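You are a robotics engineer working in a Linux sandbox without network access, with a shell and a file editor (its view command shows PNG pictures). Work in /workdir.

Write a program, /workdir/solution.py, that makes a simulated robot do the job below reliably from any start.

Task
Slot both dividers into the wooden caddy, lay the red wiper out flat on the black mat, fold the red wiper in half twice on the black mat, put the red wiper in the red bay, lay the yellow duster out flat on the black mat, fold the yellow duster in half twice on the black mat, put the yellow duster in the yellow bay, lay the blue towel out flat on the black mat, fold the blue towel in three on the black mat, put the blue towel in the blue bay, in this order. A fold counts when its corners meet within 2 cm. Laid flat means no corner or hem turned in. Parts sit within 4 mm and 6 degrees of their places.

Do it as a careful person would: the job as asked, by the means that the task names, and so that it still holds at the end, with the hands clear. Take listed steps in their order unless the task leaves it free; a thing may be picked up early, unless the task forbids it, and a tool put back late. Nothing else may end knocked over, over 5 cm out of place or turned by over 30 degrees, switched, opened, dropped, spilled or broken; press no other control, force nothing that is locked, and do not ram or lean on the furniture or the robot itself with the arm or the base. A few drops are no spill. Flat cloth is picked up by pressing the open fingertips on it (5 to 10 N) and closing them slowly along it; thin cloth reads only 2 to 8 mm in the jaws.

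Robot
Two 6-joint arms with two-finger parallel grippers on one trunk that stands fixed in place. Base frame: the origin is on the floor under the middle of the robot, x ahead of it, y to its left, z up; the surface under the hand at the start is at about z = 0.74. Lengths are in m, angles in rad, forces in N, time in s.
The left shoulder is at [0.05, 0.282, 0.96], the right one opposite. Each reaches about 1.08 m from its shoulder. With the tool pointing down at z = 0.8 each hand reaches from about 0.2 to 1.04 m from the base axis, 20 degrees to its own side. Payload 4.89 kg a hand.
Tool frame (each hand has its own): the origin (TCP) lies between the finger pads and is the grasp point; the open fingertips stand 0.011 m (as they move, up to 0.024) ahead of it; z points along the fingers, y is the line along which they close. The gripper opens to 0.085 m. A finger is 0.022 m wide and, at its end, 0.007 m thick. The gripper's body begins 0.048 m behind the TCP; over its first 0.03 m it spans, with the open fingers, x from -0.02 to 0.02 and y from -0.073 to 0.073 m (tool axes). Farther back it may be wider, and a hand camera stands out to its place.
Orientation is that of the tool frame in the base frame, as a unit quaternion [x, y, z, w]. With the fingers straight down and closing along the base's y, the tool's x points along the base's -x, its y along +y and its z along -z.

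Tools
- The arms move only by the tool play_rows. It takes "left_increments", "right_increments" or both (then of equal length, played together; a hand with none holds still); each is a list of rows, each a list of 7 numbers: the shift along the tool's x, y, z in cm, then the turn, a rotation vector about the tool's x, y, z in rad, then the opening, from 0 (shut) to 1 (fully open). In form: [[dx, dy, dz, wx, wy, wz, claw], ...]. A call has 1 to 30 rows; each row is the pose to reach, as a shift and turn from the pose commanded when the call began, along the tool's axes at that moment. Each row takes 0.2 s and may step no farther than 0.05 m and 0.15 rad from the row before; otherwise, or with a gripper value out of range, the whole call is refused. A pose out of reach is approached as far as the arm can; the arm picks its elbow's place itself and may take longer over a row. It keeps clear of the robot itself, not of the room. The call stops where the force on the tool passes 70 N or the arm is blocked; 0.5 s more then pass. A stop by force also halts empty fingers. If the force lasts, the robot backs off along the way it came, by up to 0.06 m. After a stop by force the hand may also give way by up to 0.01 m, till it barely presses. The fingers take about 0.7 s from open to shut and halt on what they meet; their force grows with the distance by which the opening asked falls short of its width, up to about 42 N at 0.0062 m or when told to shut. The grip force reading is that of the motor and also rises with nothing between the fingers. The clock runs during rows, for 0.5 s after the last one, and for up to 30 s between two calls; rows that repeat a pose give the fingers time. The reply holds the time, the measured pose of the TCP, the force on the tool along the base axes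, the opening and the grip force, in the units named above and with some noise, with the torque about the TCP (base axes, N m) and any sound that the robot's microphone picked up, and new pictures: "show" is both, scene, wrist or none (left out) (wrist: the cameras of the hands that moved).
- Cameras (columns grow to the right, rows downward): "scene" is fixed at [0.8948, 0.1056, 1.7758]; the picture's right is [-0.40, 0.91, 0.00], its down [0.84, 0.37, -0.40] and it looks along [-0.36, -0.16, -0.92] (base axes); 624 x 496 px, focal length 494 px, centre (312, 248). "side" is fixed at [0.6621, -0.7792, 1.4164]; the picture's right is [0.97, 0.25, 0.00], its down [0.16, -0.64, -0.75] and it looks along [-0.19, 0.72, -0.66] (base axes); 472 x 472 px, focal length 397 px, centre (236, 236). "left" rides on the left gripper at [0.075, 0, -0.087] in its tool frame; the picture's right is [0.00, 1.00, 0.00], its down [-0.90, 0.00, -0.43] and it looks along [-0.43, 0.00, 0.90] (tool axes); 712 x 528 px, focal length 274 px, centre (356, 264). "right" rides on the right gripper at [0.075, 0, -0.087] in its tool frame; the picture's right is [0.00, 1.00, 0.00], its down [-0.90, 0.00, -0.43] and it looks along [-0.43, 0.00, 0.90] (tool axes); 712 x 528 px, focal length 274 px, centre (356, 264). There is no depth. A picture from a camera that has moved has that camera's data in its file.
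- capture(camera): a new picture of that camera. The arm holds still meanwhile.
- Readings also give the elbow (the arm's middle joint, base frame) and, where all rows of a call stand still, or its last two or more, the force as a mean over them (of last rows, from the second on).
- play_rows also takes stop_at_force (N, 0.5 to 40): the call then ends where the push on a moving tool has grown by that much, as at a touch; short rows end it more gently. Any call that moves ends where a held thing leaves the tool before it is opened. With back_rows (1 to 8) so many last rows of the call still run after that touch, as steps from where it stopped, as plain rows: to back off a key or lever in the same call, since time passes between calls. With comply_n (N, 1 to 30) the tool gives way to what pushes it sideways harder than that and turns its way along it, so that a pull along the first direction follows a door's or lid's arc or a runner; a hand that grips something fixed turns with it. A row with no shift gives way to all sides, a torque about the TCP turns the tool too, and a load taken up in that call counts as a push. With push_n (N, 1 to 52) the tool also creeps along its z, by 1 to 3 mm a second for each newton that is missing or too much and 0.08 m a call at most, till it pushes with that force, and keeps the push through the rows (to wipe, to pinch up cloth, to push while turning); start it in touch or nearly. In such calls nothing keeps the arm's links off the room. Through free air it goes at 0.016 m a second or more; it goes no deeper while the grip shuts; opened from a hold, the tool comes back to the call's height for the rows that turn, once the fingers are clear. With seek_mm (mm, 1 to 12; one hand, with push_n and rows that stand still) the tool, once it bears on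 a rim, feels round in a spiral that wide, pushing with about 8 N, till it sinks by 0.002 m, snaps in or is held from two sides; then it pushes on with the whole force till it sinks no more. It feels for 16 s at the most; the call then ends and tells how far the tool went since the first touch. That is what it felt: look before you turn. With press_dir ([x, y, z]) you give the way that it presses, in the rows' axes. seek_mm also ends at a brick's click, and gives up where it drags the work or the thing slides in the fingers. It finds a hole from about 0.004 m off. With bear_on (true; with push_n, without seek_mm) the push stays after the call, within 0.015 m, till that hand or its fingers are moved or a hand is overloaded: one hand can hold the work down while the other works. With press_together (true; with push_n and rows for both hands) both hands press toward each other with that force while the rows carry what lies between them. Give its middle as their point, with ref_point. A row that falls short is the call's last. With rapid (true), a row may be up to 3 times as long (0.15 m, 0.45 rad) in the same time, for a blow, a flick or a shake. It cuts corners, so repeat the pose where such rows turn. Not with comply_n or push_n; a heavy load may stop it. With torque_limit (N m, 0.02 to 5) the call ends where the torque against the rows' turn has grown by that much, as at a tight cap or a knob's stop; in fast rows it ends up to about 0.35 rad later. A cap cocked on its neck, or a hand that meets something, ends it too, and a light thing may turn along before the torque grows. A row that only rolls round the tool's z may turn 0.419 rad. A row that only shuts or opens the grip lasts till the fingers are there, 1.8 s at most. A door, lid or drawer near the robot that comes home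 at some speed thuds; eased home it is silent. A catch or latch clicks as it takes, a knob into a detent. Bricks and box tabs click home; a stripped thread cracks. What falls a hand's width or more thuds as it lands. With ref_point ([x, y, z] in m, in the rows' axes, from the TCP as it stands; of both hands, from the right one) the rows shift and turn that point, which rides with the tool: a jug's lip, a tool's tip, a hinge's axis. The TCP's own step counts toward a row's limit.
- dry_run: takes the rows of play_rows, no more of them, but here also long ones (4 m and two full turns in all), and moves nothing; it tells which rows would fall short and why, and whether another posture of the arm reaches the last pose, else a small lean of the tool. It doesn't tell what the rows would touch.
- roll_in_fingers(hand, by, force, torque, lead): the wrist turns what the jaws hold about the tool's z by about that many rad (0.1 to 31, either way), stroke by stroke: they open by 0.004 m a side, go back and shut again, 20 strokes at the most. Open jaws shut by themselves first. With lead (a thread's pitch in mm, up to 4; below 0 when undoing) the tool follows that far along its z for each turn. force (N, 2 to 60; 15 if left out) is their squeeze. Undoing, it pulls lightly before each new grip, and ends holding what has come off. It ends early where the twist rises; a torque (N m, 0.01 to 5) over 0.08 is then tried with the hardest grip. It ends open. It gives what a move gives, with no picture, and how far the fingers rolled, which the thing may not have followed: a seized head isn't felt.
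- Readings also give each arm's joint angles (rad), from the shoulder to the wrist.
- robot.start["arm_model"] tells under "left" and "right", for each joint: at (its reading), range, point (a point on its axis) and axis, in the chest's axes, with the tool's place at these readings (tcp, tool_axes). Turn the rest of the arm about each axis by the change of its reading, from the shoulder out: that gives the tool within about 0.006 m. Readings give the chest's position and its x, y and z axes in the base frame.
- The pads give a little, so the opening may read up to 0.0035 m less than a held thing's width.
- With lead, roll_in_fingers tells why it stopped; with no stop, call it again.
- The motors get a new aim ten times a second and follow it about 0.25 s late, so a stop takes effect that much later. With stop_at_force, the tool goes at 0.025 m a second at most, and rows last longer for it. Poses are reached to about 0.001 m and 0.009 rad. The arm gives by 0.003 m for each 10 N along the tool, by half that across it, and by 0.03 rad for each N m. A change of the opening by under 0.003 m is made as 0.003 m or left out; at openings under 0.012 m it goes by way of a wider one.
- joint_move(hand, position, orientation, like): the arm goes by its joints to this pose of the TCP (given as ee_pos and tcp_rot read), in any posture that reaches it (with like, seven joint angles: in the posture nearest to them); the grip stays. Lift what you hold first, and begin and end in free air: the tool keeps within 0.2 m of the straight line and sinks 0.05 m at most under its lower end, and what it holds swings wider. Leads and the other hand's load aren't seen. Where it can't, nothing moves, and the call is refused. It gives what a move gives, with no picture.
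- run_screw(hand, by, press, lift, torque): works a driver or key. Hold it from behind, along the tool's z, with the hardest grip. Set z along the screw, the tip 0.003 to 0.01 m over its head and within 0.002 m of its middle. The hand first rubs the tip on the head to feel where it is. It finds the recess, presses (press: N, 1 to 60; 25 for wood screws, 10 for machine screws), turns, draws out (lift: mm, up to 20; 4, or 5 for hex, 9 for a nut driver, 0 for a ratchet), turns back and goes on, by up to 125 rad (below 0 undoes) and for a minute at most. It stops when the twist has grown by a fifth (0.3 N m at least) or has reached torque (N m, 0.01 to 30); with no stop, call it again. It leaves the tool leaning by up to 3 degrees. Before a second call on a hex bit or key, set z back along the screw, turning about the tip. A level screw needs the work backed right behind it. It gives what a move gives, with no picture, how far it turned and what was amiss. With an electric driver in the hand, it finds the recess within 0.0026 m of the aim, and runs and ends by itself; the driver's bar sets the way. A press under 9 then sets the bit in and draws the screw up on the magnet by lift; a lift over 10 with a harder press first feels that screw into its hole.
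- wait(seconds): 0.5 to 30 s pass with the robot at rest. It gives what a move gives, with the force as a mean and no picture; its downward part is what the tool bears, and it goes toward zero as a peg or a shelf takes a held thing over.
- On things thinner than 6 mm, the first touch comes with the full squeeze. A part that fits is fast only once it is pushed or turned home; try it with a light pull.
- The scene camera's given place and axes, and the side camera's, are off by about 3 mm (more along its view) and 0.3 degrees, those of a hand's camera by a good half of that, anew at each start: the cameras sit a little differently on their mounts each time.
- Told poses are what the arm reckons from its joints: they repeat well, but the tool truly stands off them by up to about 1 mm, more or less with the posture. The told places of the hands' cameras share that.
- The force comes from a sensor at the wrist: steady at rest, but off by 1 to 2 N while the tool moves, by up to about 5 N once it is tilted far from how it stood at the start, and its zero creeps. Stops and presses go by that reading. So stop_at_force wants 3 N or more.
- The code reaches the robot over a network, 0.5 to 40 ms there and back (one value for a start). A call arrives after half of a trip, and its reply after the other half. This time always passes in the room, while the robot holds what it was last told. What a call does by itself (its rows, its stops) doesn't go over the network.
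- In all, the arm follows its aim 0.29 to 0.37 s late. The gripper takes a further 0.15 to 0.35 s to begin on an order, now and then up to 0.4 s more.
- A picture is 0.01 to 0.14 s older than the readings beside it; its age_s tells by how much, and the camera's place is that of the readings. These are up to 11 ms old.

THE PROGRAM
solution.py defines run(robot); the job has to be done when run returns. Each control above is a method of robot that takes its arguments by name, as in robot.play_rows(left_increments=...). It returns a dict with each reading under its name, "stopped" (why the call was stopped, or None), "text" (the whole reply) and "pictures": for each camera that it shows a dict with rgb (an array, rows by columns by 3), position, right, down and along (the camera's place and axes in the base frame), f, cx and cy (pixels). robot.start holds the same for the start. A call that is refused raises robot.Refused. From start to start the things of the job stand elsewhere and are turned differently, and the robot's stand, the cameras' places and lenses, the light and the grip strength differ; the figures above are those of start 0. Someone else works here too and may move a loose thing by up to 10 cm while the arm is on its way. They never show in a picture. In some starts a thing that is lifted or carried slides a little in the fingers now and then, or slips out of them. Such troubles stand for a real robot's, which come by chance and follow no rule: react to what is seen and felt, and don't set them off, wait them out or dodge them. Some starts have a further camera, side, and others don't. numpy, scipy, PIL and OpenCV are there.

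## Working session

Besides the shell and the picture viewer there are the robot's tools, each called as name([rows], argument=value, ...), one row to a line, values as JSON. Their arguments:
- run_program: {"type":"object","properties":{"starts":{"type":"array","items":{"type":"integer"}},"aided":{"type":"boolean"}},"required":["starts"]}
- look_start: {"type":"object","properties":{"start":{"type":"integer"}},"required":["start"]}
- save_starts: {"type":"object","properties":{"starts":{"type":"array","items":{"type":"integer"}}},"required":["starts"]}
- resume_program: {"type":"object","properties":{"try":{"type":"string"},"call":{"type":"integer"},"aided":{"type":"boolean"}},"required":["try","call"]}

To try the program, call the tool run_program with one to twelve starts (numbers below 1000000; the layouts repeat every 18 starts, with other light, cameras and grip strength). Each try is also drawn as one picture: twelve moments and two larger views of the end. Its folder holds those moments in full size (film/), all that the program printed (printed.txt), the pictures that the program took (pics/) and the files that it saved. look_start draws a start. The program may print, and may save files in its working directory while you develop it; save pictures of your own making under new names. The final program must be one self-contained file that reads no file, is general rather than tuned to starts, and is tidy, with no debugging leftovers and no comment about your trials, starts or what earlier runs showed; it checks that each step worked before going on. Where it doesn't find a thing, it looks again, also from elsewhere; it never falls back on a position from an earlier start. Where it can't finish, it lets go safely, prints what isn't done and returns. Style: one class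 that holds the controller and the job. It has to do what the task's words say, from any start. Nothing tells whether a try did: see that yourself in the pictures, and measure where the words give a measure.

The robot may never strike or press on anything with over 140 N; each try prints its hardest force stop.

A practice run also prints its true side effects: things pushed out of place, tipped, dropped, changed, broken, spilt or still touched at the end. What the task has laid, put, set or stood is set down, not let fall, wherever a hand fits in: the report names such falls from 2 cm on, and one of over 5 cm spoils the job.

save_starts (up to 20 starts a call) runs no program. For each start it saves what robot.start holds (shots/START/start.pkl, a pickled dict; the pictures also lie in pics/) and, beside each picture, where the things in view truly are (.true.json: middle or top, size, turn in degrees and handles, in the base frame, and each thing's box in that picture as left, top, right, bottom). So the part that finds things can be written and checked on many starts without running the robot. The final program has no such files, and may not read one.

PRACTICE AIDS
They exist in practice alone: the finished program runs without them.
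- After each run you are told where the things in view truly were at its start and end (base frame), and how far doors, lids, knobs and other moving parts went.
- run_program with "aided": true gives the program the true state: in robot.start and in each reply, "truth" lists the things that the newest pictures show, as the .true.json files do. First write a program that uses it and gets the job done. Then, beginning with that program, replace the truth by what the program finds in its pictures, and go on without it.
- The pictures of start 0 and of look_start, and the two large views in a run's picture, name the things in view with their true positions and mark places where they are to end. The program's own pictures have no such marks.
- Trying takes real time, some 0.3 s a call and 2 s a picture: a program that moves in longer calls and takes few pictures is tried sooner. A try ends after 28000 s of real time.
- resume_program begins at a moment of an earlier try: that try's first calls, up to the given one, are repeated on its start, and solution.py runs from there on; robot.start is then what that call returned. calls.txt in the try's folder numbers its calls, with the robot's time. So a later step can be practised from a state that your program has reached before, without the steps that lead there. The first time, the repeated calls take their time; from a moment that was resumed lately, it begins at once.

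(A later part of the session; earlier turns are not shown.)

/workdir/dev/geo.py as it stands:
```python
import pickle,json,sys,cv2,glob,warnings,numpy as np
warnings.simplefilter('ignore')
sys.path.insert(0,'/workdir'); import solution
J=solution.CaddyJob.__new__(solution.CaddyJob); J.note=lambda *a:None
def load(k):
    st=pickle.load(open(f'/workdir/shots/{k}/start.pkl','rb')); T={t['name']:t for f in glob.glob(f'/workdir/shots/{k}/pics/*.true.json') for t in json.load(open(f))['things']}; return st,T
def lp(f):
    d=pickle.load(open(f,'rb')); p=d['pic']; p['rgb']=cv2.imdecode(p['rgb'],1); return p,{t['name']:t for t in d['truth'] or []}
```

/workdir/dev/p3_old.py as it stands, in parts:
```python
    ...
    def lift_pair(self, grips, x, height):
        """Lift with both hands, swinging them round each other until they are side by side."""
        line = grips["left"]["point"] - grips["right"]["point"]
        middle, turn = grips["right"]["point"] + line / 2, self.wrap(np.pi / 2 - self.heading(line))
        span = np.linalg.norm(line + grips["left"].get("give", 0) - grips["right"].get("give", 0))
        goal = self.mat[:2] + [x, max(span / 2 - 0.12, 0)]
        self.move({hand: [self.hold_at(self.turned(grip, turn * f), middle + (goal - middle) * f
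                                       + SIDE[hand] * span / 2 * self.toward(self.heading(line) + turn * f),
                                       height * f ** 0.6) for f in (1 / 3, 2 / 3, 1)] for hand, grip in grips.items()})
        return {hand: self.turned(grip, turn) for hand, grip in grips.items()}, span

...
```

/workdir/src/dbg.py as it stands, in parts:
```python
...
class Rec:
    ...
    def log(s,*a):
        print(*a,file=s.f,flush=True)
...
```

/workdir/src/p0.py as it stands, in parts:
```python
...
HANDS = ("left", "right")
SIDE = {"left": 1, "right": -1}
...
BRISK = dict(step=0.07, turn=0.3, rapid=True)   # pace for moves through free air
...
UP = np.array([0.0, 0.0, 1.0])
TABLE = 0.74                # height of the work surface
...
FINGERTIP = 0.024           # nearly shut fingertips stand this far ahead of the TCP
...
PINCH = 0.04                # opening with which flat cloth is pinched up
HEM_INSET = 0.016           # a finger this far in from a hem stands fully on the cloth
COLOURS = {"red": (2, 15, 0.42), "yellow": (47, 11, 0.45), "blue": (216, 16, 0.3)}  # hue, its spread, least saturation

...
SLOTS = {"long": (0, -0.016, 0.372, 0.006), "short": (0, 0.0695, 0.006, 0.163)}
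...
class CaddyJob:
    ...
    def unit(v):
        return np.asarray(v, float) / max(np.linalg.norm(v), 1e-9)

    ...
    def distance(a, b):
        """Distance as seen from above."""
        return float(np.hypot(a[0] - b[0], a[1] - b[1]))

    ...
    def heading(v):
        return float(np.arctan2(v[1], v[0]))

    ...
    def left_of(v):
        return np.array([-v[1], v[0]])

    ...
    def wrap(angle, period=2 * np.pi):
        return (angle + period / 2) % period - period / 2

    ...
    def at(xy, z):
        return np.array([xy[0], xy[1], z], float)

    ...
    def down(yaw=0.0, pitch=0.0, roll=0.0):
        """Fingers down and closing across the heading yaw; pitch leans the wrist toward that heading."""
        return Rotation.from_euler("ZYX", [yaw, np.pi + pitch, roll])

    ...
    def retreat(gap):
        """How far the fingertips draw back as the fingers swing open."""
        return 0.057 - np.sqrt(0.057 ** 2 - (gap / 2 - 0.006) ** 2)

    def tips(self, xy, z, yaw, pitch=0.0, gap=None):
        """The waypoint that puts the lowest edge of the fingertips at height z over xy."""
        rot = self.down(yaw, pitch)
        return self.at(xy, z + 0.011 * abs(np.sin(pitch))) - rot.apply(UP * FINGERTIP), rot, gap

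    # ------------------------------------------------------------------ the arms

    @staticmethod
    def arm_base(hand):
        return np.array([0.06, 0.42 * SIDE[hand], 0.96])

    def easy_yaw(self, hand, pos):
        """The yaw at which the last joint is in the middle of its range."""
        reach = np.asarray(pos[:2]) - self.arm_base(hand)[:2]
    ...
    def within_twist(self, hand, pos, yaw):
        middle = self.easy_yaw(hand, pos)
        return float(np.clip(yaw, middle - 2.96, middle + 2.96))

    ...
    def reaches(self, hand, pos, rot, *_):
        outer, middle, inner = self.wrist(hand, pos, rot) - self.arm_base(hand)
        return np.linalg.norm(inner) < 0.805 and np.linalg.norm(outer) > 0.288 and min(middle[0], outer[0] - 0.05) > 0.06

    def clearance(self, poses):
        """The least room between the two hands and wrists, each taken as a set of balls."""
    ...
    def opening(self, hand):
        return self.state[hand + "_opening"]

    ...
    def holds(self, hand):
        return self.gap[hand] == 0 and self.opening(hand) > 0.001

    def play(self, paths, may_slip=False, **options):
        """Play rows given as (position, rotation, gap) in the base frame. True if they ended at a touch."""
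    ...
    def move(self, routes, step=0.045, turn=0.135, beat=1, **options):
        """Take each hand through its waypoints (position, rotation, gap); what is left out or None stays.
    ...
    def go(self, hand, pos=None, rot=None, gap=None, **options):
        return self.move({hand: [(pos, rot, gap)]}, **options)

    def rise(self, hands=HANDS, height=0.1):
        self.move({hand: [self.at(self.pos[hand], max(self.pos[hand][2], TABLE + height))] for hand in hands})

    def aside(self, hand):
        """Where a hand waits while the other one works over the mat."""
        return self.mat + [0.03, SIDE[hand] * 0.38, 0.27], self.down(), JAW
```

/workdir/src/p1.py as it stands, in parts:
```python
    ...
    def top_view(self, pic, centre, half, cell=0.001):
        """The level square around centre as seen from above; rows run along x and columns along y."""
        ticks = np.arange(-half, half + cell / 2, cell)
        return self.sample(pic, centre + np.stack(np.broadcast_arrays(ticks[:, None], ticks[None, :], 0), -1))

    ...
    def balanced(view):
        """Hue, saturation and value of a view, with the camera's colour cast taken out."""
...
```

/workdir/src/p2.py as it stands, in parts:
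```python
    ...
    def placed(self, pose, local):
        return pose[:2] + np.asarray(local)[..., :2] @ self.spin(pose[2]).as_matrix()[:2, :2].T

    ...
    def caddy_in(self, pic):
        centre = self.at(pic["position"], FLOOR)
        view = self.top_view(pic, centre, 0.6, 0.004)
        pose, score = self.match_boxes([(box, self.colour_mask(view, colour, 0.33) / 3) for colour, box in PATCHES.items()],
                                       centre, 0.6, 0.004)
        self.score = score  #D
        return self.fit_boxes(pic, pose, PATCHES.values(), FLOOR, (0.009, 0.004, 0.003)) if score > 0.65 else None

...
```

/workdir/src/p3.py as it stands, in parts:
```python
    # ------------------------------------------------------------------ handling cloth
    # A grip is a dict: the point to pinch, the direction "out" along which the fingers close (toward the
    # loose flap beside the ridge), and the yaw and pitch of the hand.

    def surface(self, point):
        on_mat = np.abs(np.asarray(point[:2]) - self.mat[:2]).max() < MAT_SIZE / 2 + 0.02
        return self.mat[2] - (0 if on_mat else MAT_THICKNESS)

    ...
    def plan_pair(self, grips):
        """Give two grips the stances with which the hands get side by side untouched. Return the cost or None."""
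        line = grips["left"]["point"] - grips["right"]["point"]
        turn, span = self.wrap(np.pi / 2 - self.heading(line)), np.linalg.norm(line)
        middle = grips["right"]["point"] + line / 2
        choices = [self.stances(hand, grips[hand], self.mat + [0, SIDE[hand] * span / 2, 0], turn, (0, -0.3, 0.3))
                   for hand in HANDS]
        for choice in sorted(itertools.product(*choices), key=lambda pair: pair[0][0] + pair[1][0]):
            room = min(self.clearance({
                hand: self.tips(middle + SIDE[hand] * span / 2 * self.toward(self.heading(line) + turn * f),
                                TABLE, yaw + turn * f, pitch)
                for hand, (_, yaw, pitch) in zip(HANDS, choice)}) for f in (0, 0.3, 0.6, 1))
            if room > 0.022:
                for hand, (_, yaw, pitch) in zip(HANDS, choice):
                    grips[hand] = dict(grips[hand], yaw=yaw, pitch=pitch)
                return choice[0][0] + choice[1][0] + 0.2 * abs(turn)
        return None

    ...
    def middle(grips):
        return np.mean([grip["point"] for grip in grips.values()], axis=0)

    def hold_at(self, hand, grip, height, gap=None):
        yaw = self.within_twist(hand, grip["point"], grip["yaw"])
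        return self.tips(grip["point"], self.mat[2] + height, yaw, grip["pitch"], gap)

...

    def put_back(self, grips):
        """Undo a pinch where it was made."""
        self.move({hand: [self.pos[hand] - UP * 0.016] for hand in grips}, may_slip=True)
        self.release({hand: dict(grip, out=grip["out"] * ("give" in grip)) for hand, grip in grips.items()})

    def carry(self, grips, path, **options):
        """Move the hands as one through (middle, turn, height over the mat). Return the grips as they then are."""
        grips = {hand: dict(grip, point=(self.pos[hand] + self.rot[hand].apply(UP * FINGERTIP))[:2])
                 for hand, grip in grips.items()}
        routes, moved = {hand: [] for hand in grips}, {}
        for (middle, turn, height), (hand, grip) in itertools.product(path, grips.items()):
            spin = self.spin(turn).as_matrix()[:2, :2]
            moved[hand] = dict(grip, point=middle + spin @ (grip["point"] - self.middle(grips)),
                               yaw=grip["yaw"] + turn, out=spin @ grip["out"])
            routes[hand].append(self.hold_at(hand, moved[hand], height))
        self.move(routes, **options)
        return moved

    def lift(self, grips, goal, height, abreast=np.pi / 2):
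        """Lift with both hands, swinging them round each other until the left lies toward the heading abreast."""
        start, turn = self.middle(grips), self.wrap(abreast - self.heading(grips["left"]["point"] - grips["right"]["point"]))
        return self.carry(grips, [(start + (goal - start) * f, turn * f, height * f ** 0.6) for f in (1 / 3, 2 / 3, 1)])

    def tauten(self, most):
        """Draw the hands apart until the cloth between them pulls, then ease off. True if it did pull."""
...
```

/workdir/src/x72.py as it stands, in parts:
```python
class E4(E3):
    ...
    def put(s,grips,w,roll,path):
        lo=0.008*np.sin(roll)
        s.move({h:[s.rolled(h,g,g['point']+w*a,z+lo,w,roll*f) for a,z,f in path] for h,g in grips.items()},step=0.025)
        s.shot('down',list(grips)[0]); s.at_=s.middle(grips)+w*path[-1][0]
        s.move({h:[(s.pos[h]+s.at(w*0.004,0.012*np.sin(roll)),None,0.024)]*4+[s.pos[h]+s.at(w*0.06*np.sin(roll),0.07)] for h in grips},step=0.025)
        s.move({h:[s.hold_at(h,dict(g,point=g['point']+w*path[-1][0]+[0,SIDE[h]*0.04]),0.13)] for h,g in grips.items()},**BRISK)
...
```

View /workdir/start0/pics/000_side.png

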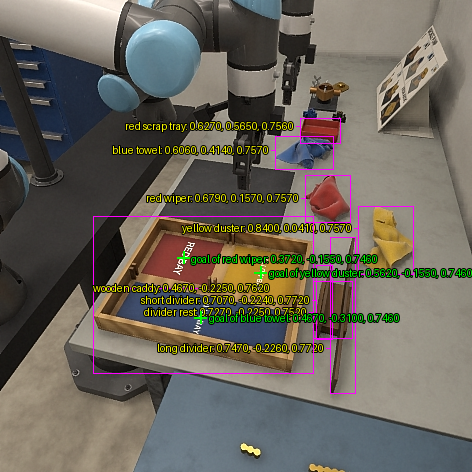

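```bash
cd /workdir && python3 - <<'E'
import glob,re,numpy as np
rows=[]
for r in sorted(glob.glob('runs/066*')+glob.glob('runs/030*')):
    t=None
    for l in open(r+'/log.txt'):
        if l.startswith('  * truth'): w=l.split(None,5); t=(w[2],float(w[3]),float(w[4]),np.array(eval(w[5])))
        if l.startswith('  * FLAT') and t[1]>0.8:
            a,b=[np.int32(np.array(eval(x))*1000).tolist() for x in re.findall(r'\[.*?\]',l)]; c,d=map(float,l.split()[-2:])
            rows.append((t[1],r[5:],t[0],'h%d'%((t[2]-.744)*1000),a,b,int(c*1000),int(d*1e4),np.int32(np.linalg.norm(t[3]-np.roll(t[3],1,0),axis=1)*1000).tolist()))
for r in sorted(rows): print(*r)
E
sed -n 1,60p runs/030_start1/log.txt | cut -c1-230 | tail -12; sed -n 1,60p runs/030_start3/log.txt | cut -c1-200 | tail -9
```

```text
0.81 066_start3 yellow h20 [229, 258, 229, 220] [7, 6, 8, 32] 23 535 [249, 194, 161, 185]
0.81 066_start6 red h19 [174, 263, 266, 251] [3, 13, 24, 12] 13 534 [134, 247, 229, 224]
0.83 066_start7 yellow h19 [220, 243, 221, 246] [11, 0, 3, 3] 13 544 [226, 198, 242, 239]
0.84 066_start4 red h24 [248, 259, 252, 186] [0, 15, 3, 5] 9 547 [245, 246, 232, 143]
0.84 066_start9 yellow h40 [204, 253, 253, 254] [30, 3, 4, 38] 25 540 [248, 147, 189, 222]
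0.85 066_start4 red h26 [205, 251, 235, 253] [4, 7, 7, 6] 9 552 [247, 242, 214, 160]
0.86 066_start4 red h24 [252, 232, 254, 214] [12, 12, 4, 4] 13 560 [249, 242, 207, 169]
0.86 066_start4 red h26 [191, 254, 255, 253] [4, 1, 7, 6] 8 560 [249, 251, 234, 153]
0.86 066_start7 yellow h18 [228, 237, 224, 253] [4, 2, 3, 4] 16 557 [215, 201, 251, 245]
0.91 030_start5 yellow h15 [234, 246, 251, 235] [0, 0, 1, 5] 8 585 [251, 247, 242, 241]
0.92 066_start11 yellow h22 [250, 255, 254, 232] [37, 3, 0, 5] 26 601 [247, 255, 205, 184]
0.92 066_start5 yellow h19 [253, 235, 253, 247] [34, 3, 4, 5] 23 599 [249, 203, 216, 244]
0.92 066_start8 red h25 [250, 260, 254, 230] [38, 8, 0, 7] 28 598 [255, 250, 172, 205]
0.93 030_start11 blue h21 [273, 267, 278, 231] [28, 10, 6, 6] 20 670 [273, 206, 209, 251]
0.93 066_start6 red h11 [261, 242, 244, 246] [6, 6, 8, 0] 5 613 [249, 239, 236, 252]
0.93 066_start7 yellow h14 [245, 255, 247, 244] [5, 7, 4, 7] 5 611 [233, 246, 237, 247]
0.93 066_start9 yellow h16 [250, 240, 248, 244] [5, 1, 0, 7] 6 603 [240, 248, 245, 250]
0.94 030_start8 red h15 [258, 249, 246, 250] [11, 6, 8, 3] 11 622 [247, 251, 237, 237]
0.94 066_start0 red h20 [254, 255, 238, 246] [6, 5, 0, 2] 5 618 [239, 239, 254, 252]
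0.94 066_start2 red h17 [244, 247, 255, 247] [2, 6, 6, 4] 6 615 [251, 250, 238, 229]
0.95 030_start11 blue h11 [278, 250, 273, 257] [3, 3, 7, 5] 7 697 [264, 255, 273, 238]
0.95 030_start5 yellow h10 [245, 247, 256, 247] [6, 0, 7, 6] 6 620 [246, 249, 243, 252]
0.95 030_start8 red h10 [256, 243, 253, 257] [3, 6, 3, 6] 5 635 [252, 254, 238, 246]
0.95 066_start5 yellow h11 [251, 254, 248, 252] [5, 4, 3, 28] 19 624 [250, 217, 216, 249]
0.96 066_start10 red h11 [256, 247, 248, 251] [8, 3, 2, 1] 5 629 [248, 250, 246, 247]
0.96 066_start11 yellow h10 [257, 254, 247, 254] [5, 5, 8, 4] 6 638 [252, 246, 239, 253]
0.97 030_start8 red h15 [246, 256, 255, 250] [11, 2, 3, 10] 10 631 [250, 247, 238, 256]
0.97 066_start8 red h12 [256, 246, 250, 258] [5, 10, 1, 5] 9 635 [244, 248, 254, 241]
    self.go("right", self.pos["right"] + UP * 0.058, step=0.015)
    ~~~~~~~^^^^^^^^^^^^^^^^^^^^^^^^^^^^^^^^^^^^^^^^^^^^^^^^^^^^^
  File "solution.py", line 206, in go
    return self.move({hand: [(pos, rot, gap)]}, **options)
           ~~~~~~~~~^^^^^^^^^^^^^^^^^^^^^^^^^^^^^^^^^^^^^^
  File "solution.py", line 203, in move
    return self.play(paths, **options)
           ~~~~~~~~~^^^^^^^^^^^^^^^^^^
  File "solution.py", line 177, in play
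    raise RuntimeError(stopped or "a pose is out of reach")
RuntimeError: stopped in row 4 (right hand): the held thing left the tool; the commanded pose is now the measured one

    return self.move({hand: [(pos, rot, gap)]}, **options)
           ~~~~~~~~~^^^^^^^^^^^^^^^^^^^^^^^^^^^^^^^^^^^^^^
  File "solution.py", line 203, in move
    return self.play(paths, **options)
           ~~~~~~~~~^^^^^^^^^^^^^^^^^^
  File "solution.py", line 177, in play
    raise RuntimeError(stopped or "a pose is out of reach")
RuntimeError: stopped in row 9 (right hand): the held thing left the tool; the commanded pose is now the measured one
```

```bash
cd /workdir && cp -r src /tmp/src_076 && python3 - <<'E'
import re
p='src/p0.py'; s=open(p).read()
old=s[s.index('    def tips(self'):s.index('    # ------------------------------------------------------------------ the arms')]
s=s.replace(old,'''    def tips(self, xy, z, yaw, pitch=0.0, gap=None, lean=(0, 0)):
        """The waypoint that puts the lowest edge of the fingertips at height z over xy, the wrist tilted by lean."""
        rot = Rotation.from_rotvec(self.at(self.left_of(lean), 0)) * self.down(yaw, pitch)
        edge = np.abs(rot.as_matrix()[2, :2]) @ [0.011, 0.007 + (gap or 0) / 2]
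        return self.at(xy, z + edge) - rot.apply(UP * FINGERTIP), rot, gap

''')
s=s.replace('''COLOURS = {''','''NARROW = 0.013              # opening with which the fingertips press and wipe
CLOTHS = {"red": (0.255, 0.255), "yellow": (0.255, 0.255), "blue": (0.255, 0.28)}
LINES = ((0, 1), (1, 2), (2, 3), (3, 0), (0, 2), (1, 3))    # the hems and diagonals of a cloth, by their corners
COLOURS = {''')
open(p,'w').write(s)

p='src/p3.py'; s=open(p).read()
old=s[s.index('    def hold_at('):s.index('    def put_back(')]
s=s.replace(old,'''    def abreast(self, first, second):
        """Grips for both hands that close across the line between two points; close together, they lean apart."""
        right, left = sorted((first, second), key=lambda point: point[1] + 0.3 * point[0])
        line = self.unit(left - right)
        pitch = -float(np.clip((0.145 + 0.015 * abs(line[0]) - self.distance(left, right)) * 4.2, 0, 0.42))
        return {hand: dict(point=point, out=SIDE[hand] * line, pitch=pitch,
                           yaw=self.wrap(self.heading(line) - np.pi / 2) - SIDE[hand] * np.pi / 2)
                for hand, point in zip(HANDS, (left, right))}

    def hold_at(self, hand, grip, height, gap=None):
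        yaw = self.within_twist(hand, grip["point"], grip["yaw"])
        return self.tips(grip["point"], self.mat[2] + height, yaw, grip["pitch"], gap, grip["out"] * grip.get("roll", 0))

    def feasible(self, grips):
        poses = {hand: self.hold_at(hand, grip, 0) for hand, grip in grips.items()}
        return all(self.reaches(hand, *pose) for hand, pose in poses.items()) and self.clearance(poses) > 0.004

    def stage(self, grips):
        """Bring the hands over their grips; if one is to stand before the other, they come one by one."""
        poses = {hand: self.hold_at(hand, grips[hand], 0.11) if hand in grips else self.aside(hand) for hand in HANDS}
        if len(grips) == 2 and abs(self.unit(poses["left"][0] - poses["right"][0])[0]) > 0.5:
            self.go("left", *poses["left"], **BRISK)
            self.go("right", poses["right"][0] - [0, 0.1, 0], poses["right"][1], **BRISK)
        self.move({hand: [pose] for hand, pose in poses.items()}, **BRISK)

    def leave(self, hands=HANDS):
        """Lift the hands off the cloth and part them."""
        tops = {hand: self.at(self.pos[hand], max(self.pos[hand][2], TABLE + 0.11)) for hand in hands}
        self.move({hand: [top, top + [0, -0.08 * (hand == "right"), 0.035]] for hand, top in tops.items()})

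    def approach(self, grips, gap, layers=1):
        """Bring the open fingertips down to just over the cloth."""
        self.move({hand: [self.hold_at(hand, grip, self.surface(grip["point"]) - self.mat[2] - self.retreat(gap) + height, gap)
                          for height in (0.07, 0.015, 0.002 + 0.0012 * layers)] for hand, grip in grips.items()})

    def press(self, grips, force, stroke=0.0):
        """Press the fingertips on the cloth, and stroke outward a little if asked to."""
        self.approach(grips, NARROW, 2)
        shifts = [0] * 5 + [stroke / 2, stroke, stroke - 0.003, stroke - 0.003] * (stroke > 0)
        self.play({hand: [(self.pos[hand] + self.at(grip["out"] * shift, 0), self.rot[hand], NARROW) for shift in shifts]
                   for hand, grip in grips.items()}, push_n=force)

    def pinch(self, grips, gap=PINCH, layers=1):
        """Press the open fingertips on the cloth, close them along it and lift a little. True if all hold."""
        self.approach(grips, gap, layers)
        self.play({hand: [(self.pos[hand] + self.at(grip.get("give", (0, 0)), 0) * shut, self.rot[hand], gap * (1 - shut))
                          for shut in (0, 0, 0, 0, 1, 1)] for hand, grip in grips.items()}, push_n=6)
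        self.move({hand: [self.pos[hand] + UP * 0.02] for hand in grips}, may_slip=True)
        self.tag += ' o' + '/'.join(f'{self.opening(h) * 1000:.1f}' for h in grips)  #D
        return all(self.holds(hand) for hand in grips)

    def release(self, grips, gap=0.05):
        """Open the fingers while they press on the cloth; the outer one draws the pinched ridge flat again."""
        self.play({hand: [(self.pos[hand], self.rot[hand], 0)] * 4 for hand in grips}, may_slip=True, push_n=5)
        gaps = np.linspace(0, gap, int(gap / 0.007))
        self.play({hand: [(self.pos[hand] + self.at(grip["out"] * wide / 2, -self.retreat(wide)), self.rot[hand], ahead)
                          for wide, ahead in zip(gaps, [*gaps[1:], gap])] for hand, grip in grips.items()})
        self.rise(grips)

''')
old=s[s.index('    def carry('):s.index('    def lift(')]
s=s.replace(old,'''    def carry(self, grips, path, **options):
        """Move the hands as one through (middle, turn, height over the mat[, roll]). Return the grips as they then are."""
        grips = {hand: dict(grip, point=(self.pos[hand] + self.rot[hand].apply(UP * FINGERTIP))[:2])
                 for hand, grip in grips.items()}
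        routes, moved = {hand: [] for hand in grips}, {}
        for (middle, turn, height, *roll), (hand, grip) in itertools.product(path, grips.items()):
            spin = self.spin(turn).as_matrix()[:2, :2]
            moved[hand] = dict(grip, point=middle + spin @ (grip["point"] - self.middle(grips)),
                               yaw=grip["yaw"] + turn, out=spin @ grip["out"], roll=sum(roll))
            routes[hand].append(self.hold_at(hand, moved[hand], height))
        self.move(routes, **options)
        return moved

    def trail(self, grips, origin, way, path, step=0.025):
        """Draw held cloth in the direction way, through (distance from origin, height over the mat, roll)."""
        grips = {hand: dict(grip, out=way) for hand, grip in grips.items()}
        return self.carry(grips, [(origin + way * along, 0, height, roll) for along, height, roll in path], step=step)

''')
s=s.replace('''    # A grip is a dict: the point to pinch, the direction "out" along which the fingers close (toward the
    # loose flap beside the ridge), and the yaw and pitch of the hand.''','''    # A grip is a dict: the point to pinch, the direction "out" along which the fingers close (toward the
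    # loose flap beside the ridge), and the yaw and pitch of the hand. It may also tell by how much the wrist
    # rolls toward "out", and how far the hand gives way as it closes, so that one finger stays put.''')
s=s.replace('def lift(self, grips, goal, height, abreast=np.pi / 2):','def lift(self, grips, goal, height):').replace('until the left lies toward the heading abreast.','until they are side by side.').replace('self.wrap(abreast - self.heading','self.wrap(np.pi / 2 - self.heading')
open(p,'w').write(s)
E
python3 - <<'E'
import sys; sys.path.insert(0,'/workdir/dev')
from geo import *
fs=sorted(glob.glob('/workdir/runs/030_start5/c0[0-5]*right.pkl')); print([f[-14:-10] for f in fs])
ims=[]
for f in fs[2:4]+fs[-7:-5]:
    p,T=lp(f); c=np.array(T['wooden caddy']['centre']); c[2]=.780
    ims.append(J.top_view(p,c,0.21,0.0005)[...,::-1]*255)
cv2.imwrite('/workdir/dev/m.png',np.hstack([ims[0],ims[3]]))
E
```

```text
['c008', 'c010', 'c012', 'c014', 'c016', 'c018', 'c020', 'c022', 'c024', 'c046', 'c049', 'c051', 'c053', 'c055', 'c057', 'c059'][ WARN:0@0.726] global loadsave.cpp:1063 imwrite_ Unsupported depth image for selected encoder is fallbacked to CV_8U.
```

View /workdir/dev/m.png

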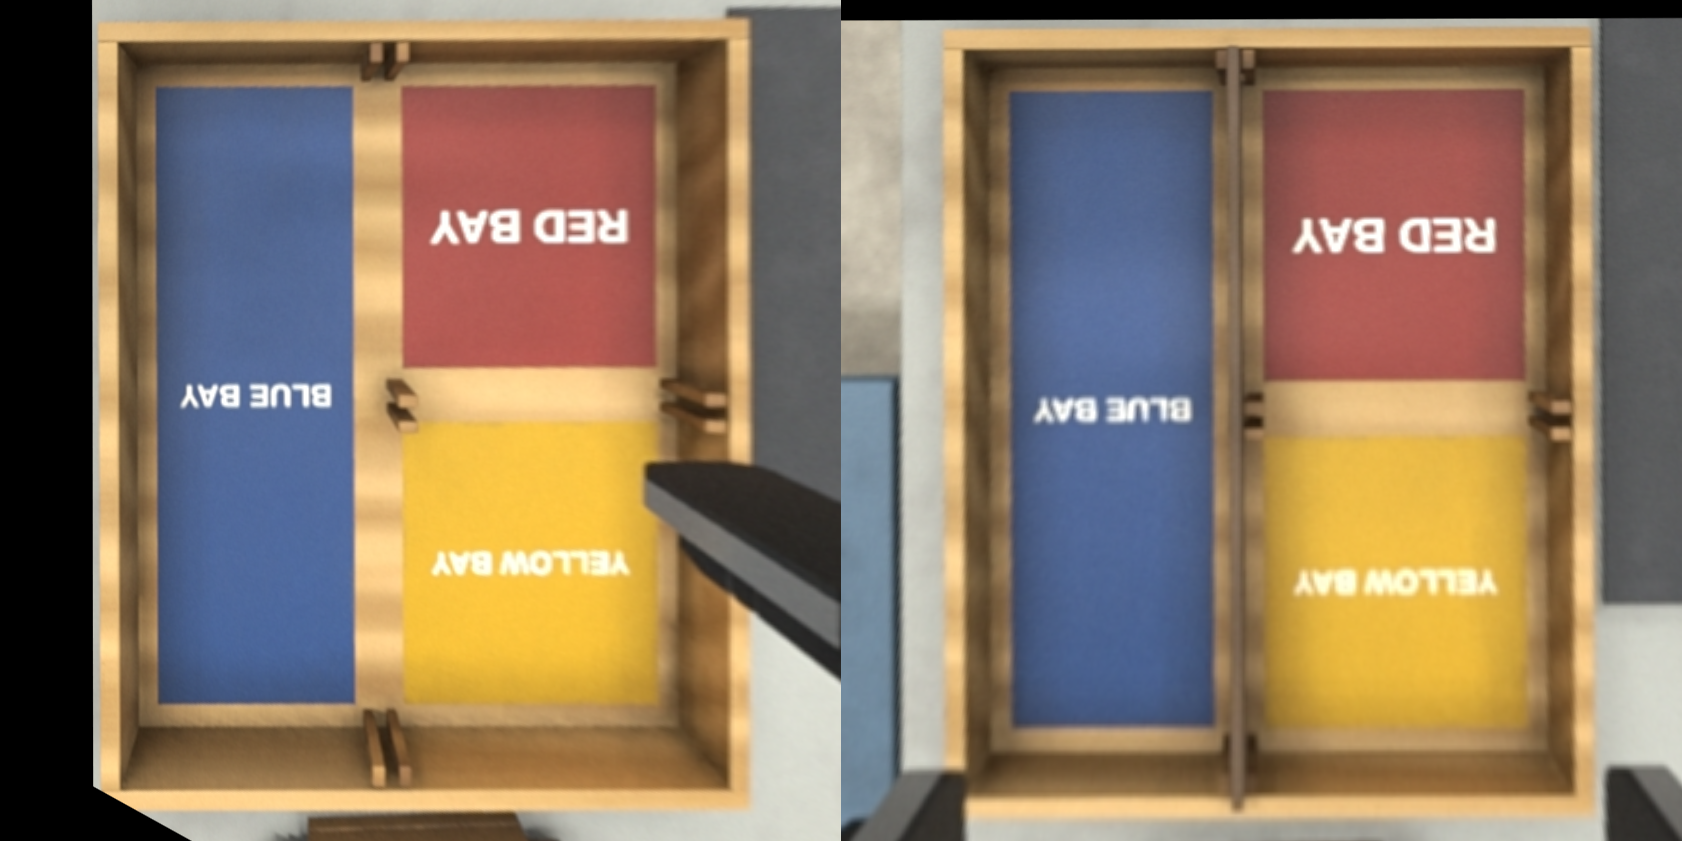

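```bash
cd /workdir && python3 - <<'E'
import sys; sys.path.insert(0,'/workdir/dev')
from geo import *
S=solution
for k in range(12):
    out=[]
    fs=sorted(glob.glob(f'/workdir/runs/030_start{k}/c*right.pkl')); seen={}
    for f in fs:
        p,T=lp(f)
        if 'wooden caddy' not in T or p['along'][2]>-0.8: continue
        c=np.r_[T['wooden caddy']['centre'][:2],np.radians(T['wooden caddy']['yaw']+90)]
        if J.distance(p['position'],c)>0.1: continue
        h,s,v=J.balanced(J.top_view(p,J.at(c,.794),.25)); light=np.percentile(v[(s<.25)&(v>0)],80)
        for n,b in S.SLOTS.items():
            t=T.get(n+' divider'); inn=bool(t and J.distance(t['centre'],J.placed(c,b[:2]))<.01)
            P=J.placed(c,b[:2]+np.linspace(-.4,.4,40)[:,None]*np.where(np.array(b[2:])>.1,b[2:],0)); i=tuple(np.int32((P-c[:2]+.25)*1000+.5).T)
            seen[n[0]+str(int(inn))]='%d/%.2f/%.2f'%(np.median(h[i]),np.median(s[i]),np.median(v[i])/light)
    print(k,seen)
ims=[]
for k in (6,0):
  for f in sorted(glob.glob(f'/workdir/runs/030_start{k}/c*right.pkl'))[(9 if k else -2):][:4]:
    p,T=lp(f); ims.append(cv2.resize(p['rgb'][...,::-1],(600,445)))
cv2.imwrite('/workdir/dev/m.png',np.vstack([np.hstack(ims[:3]),np.hstack(ims[3:6])]))
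E
grep -v '^ \{2,\}[A-Zsr~^]' runs/030_start0/log.txt | cut -c1-160 | tail -12
```

```text
0 {}
1 {'l0': '33/0.40/1.06', 's0': '34/0.39/1.09'}
2 {'l1': '27/0.33/0.62', 's0': '34/0.39/1.08', 's1': '25/0.31/0.60'}
3 {}
4 {}
5 {'l0': '34/0.39/1.06', 's0': '34/0.41/1.10', 'l1': '29/0.38/0.65', 's1': '26/0.32/0.61'}
6 {'l1': '26/0.33/0.63', 's0': '34/0.44/1.09'}
7 {'l1': '26/0.34/0.62', 's0': '34/0.44/1.04'}
8 {'l0': '34/0.43/1.10', 's0': '34/0.40/1.10', 'l1': '23/0.51/1.12', 's1': '23/0.54/1.07'}
9 {}
10 {'l1': '25/0.28/0.57', 's0': '34/0.39/1.09'}
11 {'l1': '23/0.28/0.61', 's0': '34/0.39/1.07', 's1': '24/0.29/0.62'}
  * CADDY [0.4701, -0.2252, -0.0011]
#11 15.3 {'rapid': True} | R [0.5581,-0.2269,0.9694] F[-0.3,-0.1,0.2] o85.2
#12 15.3 capture{'camera': 'right'}
  * CADDY [0.4707, -0.2243, -0.0026]
#13 19.4 {'rapid': True} | R [0.558,-0.2268,0.9697] F[-0.1,0.3,-0.2] o85.2
#14 19.4 capture{'camera': 'right'}
  * CADDY [0.4671, -0.2239, -0.0006]
#15 21.9 {'rapid': True} | R [0.3774,-0.2265,0.9696] F[0.3,-0.2,-0.2] o85.2
#16 21.9 capture{'camera': 'right'}
Traceback (most recent call last):
RuntimeError: the caddy has moved
```

View /workdir/dev/m.png

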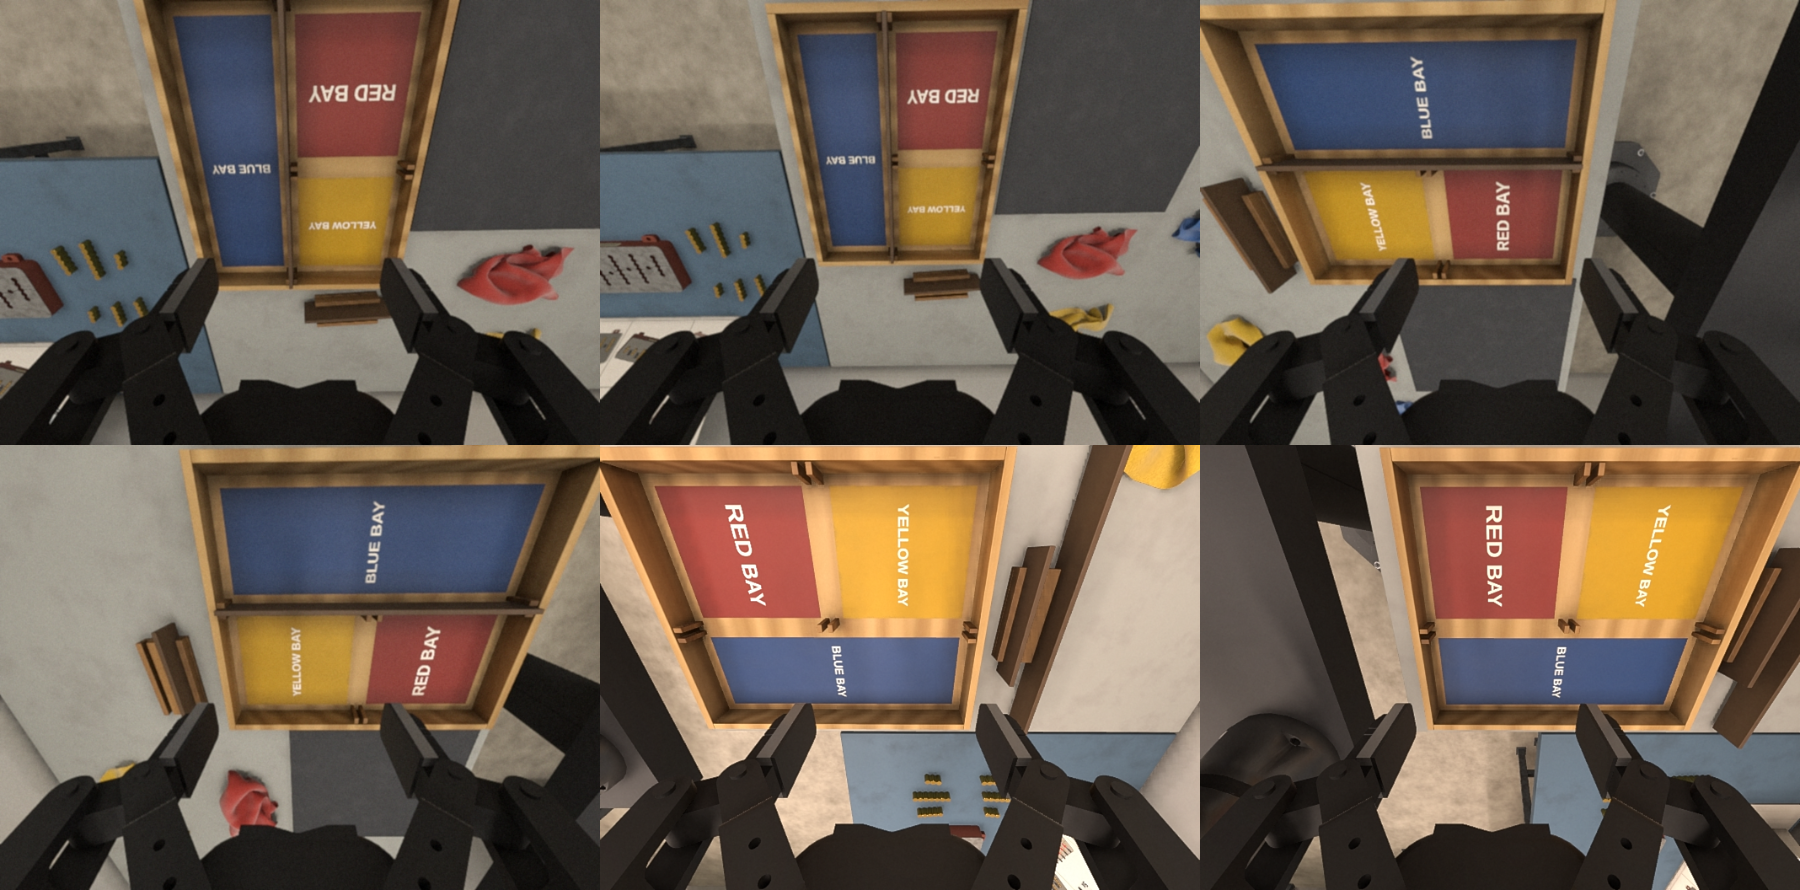

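```bash
cd /workdir && python3 - <<'E'
import sys; sys.path.insert(0,'/workdir/dev')
from geo import *
def grey(p):
    px=J.top_view(p,np.array([.62,0,.74]),.28,.004).reshape(-1,3); cast=1
    for share in (0,50):
        g=px[(px/cast).min(1)>np.maximum(0.2,0.72*(px/cast).max(1))]
        if not len(g): return None
        g=g[g[:,1]>0.7*np.percentile(g[:,1],90)]
        c=np.median(g,0); cast=c/c.mean()
    return '%d:%.2f/%.2f'%(c[1]*255,c[0]/c[1],c[2]/c[1])
for r,cam in (('030_start0','right'),('030_start8','right'),('030_start6','right'),('030_start5','right'),('066_start0','left'),('066_start9','left'),('066_start2','left')):
    out=[]
    for f in sorted(glob.glob(f'/workdir/runs/{r}/c*{cam}.pkl')):
        p,T=lp(f)
        if p['along'][2]<-0.8: out.append(grey(p))
    print(r,*out[:20:2])
p,T=lp('/workdir/runs/030_start0/c016_right.pkl'); print(J.caddy_in(p),J.score)
E
```

```text
030_start0 194:1.09/0.90 190:1.10/0.90 242:1.05/0.89
030_start8 179:1.02/0.92 155:1.02/0.92 150:1.02/0.91 159:1.02/0.91 174:1.02/0.92 166:1.02/0.92 162:1.02/0.91 165:1.02/0.92 163:1.02/0.91 165:1.02/0.92
030_start6 171:1.04/0.92 161:1.04/0.92 171:1.17/0.84 160:1.04/0.92 154:1.04/0.92 145:1.04/0.92 159:1.04/0.92 152:1.05/0.92 158:1.04/0.92 153:1.04/0.92
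030_start5 209:0.99/0.95 211:1.00/0.95 197:0.99/0.95 192:1.00/0.95 186:1.00/0.95 204:0.99/0.95 202:0.99/0.95 196:1.00/0.94 179:0.99/0.95 205:0.99/0.95
066_start0 148:1.04/0.92 155:1.05/0.92 164:1.04/0.92 153:1.04/0.92 154:1.04/0.92 149:1.04/0.92 152:1.04/0.92
066_start9 132:1.00/0.96 126:1.00/0.96 139:1.00/0.96 151:1.00/0.96 147:1.00/0.96 140:1.00/0.96 161:1.00/0.96 162:1.00/0.96
066_start2 174:0.98/0.96 150:0.98/0.96 184:0.98/0.96 193:0.97/0.96 179:0.97/0.96 164:0.98/0.96
None 0.3235856
```

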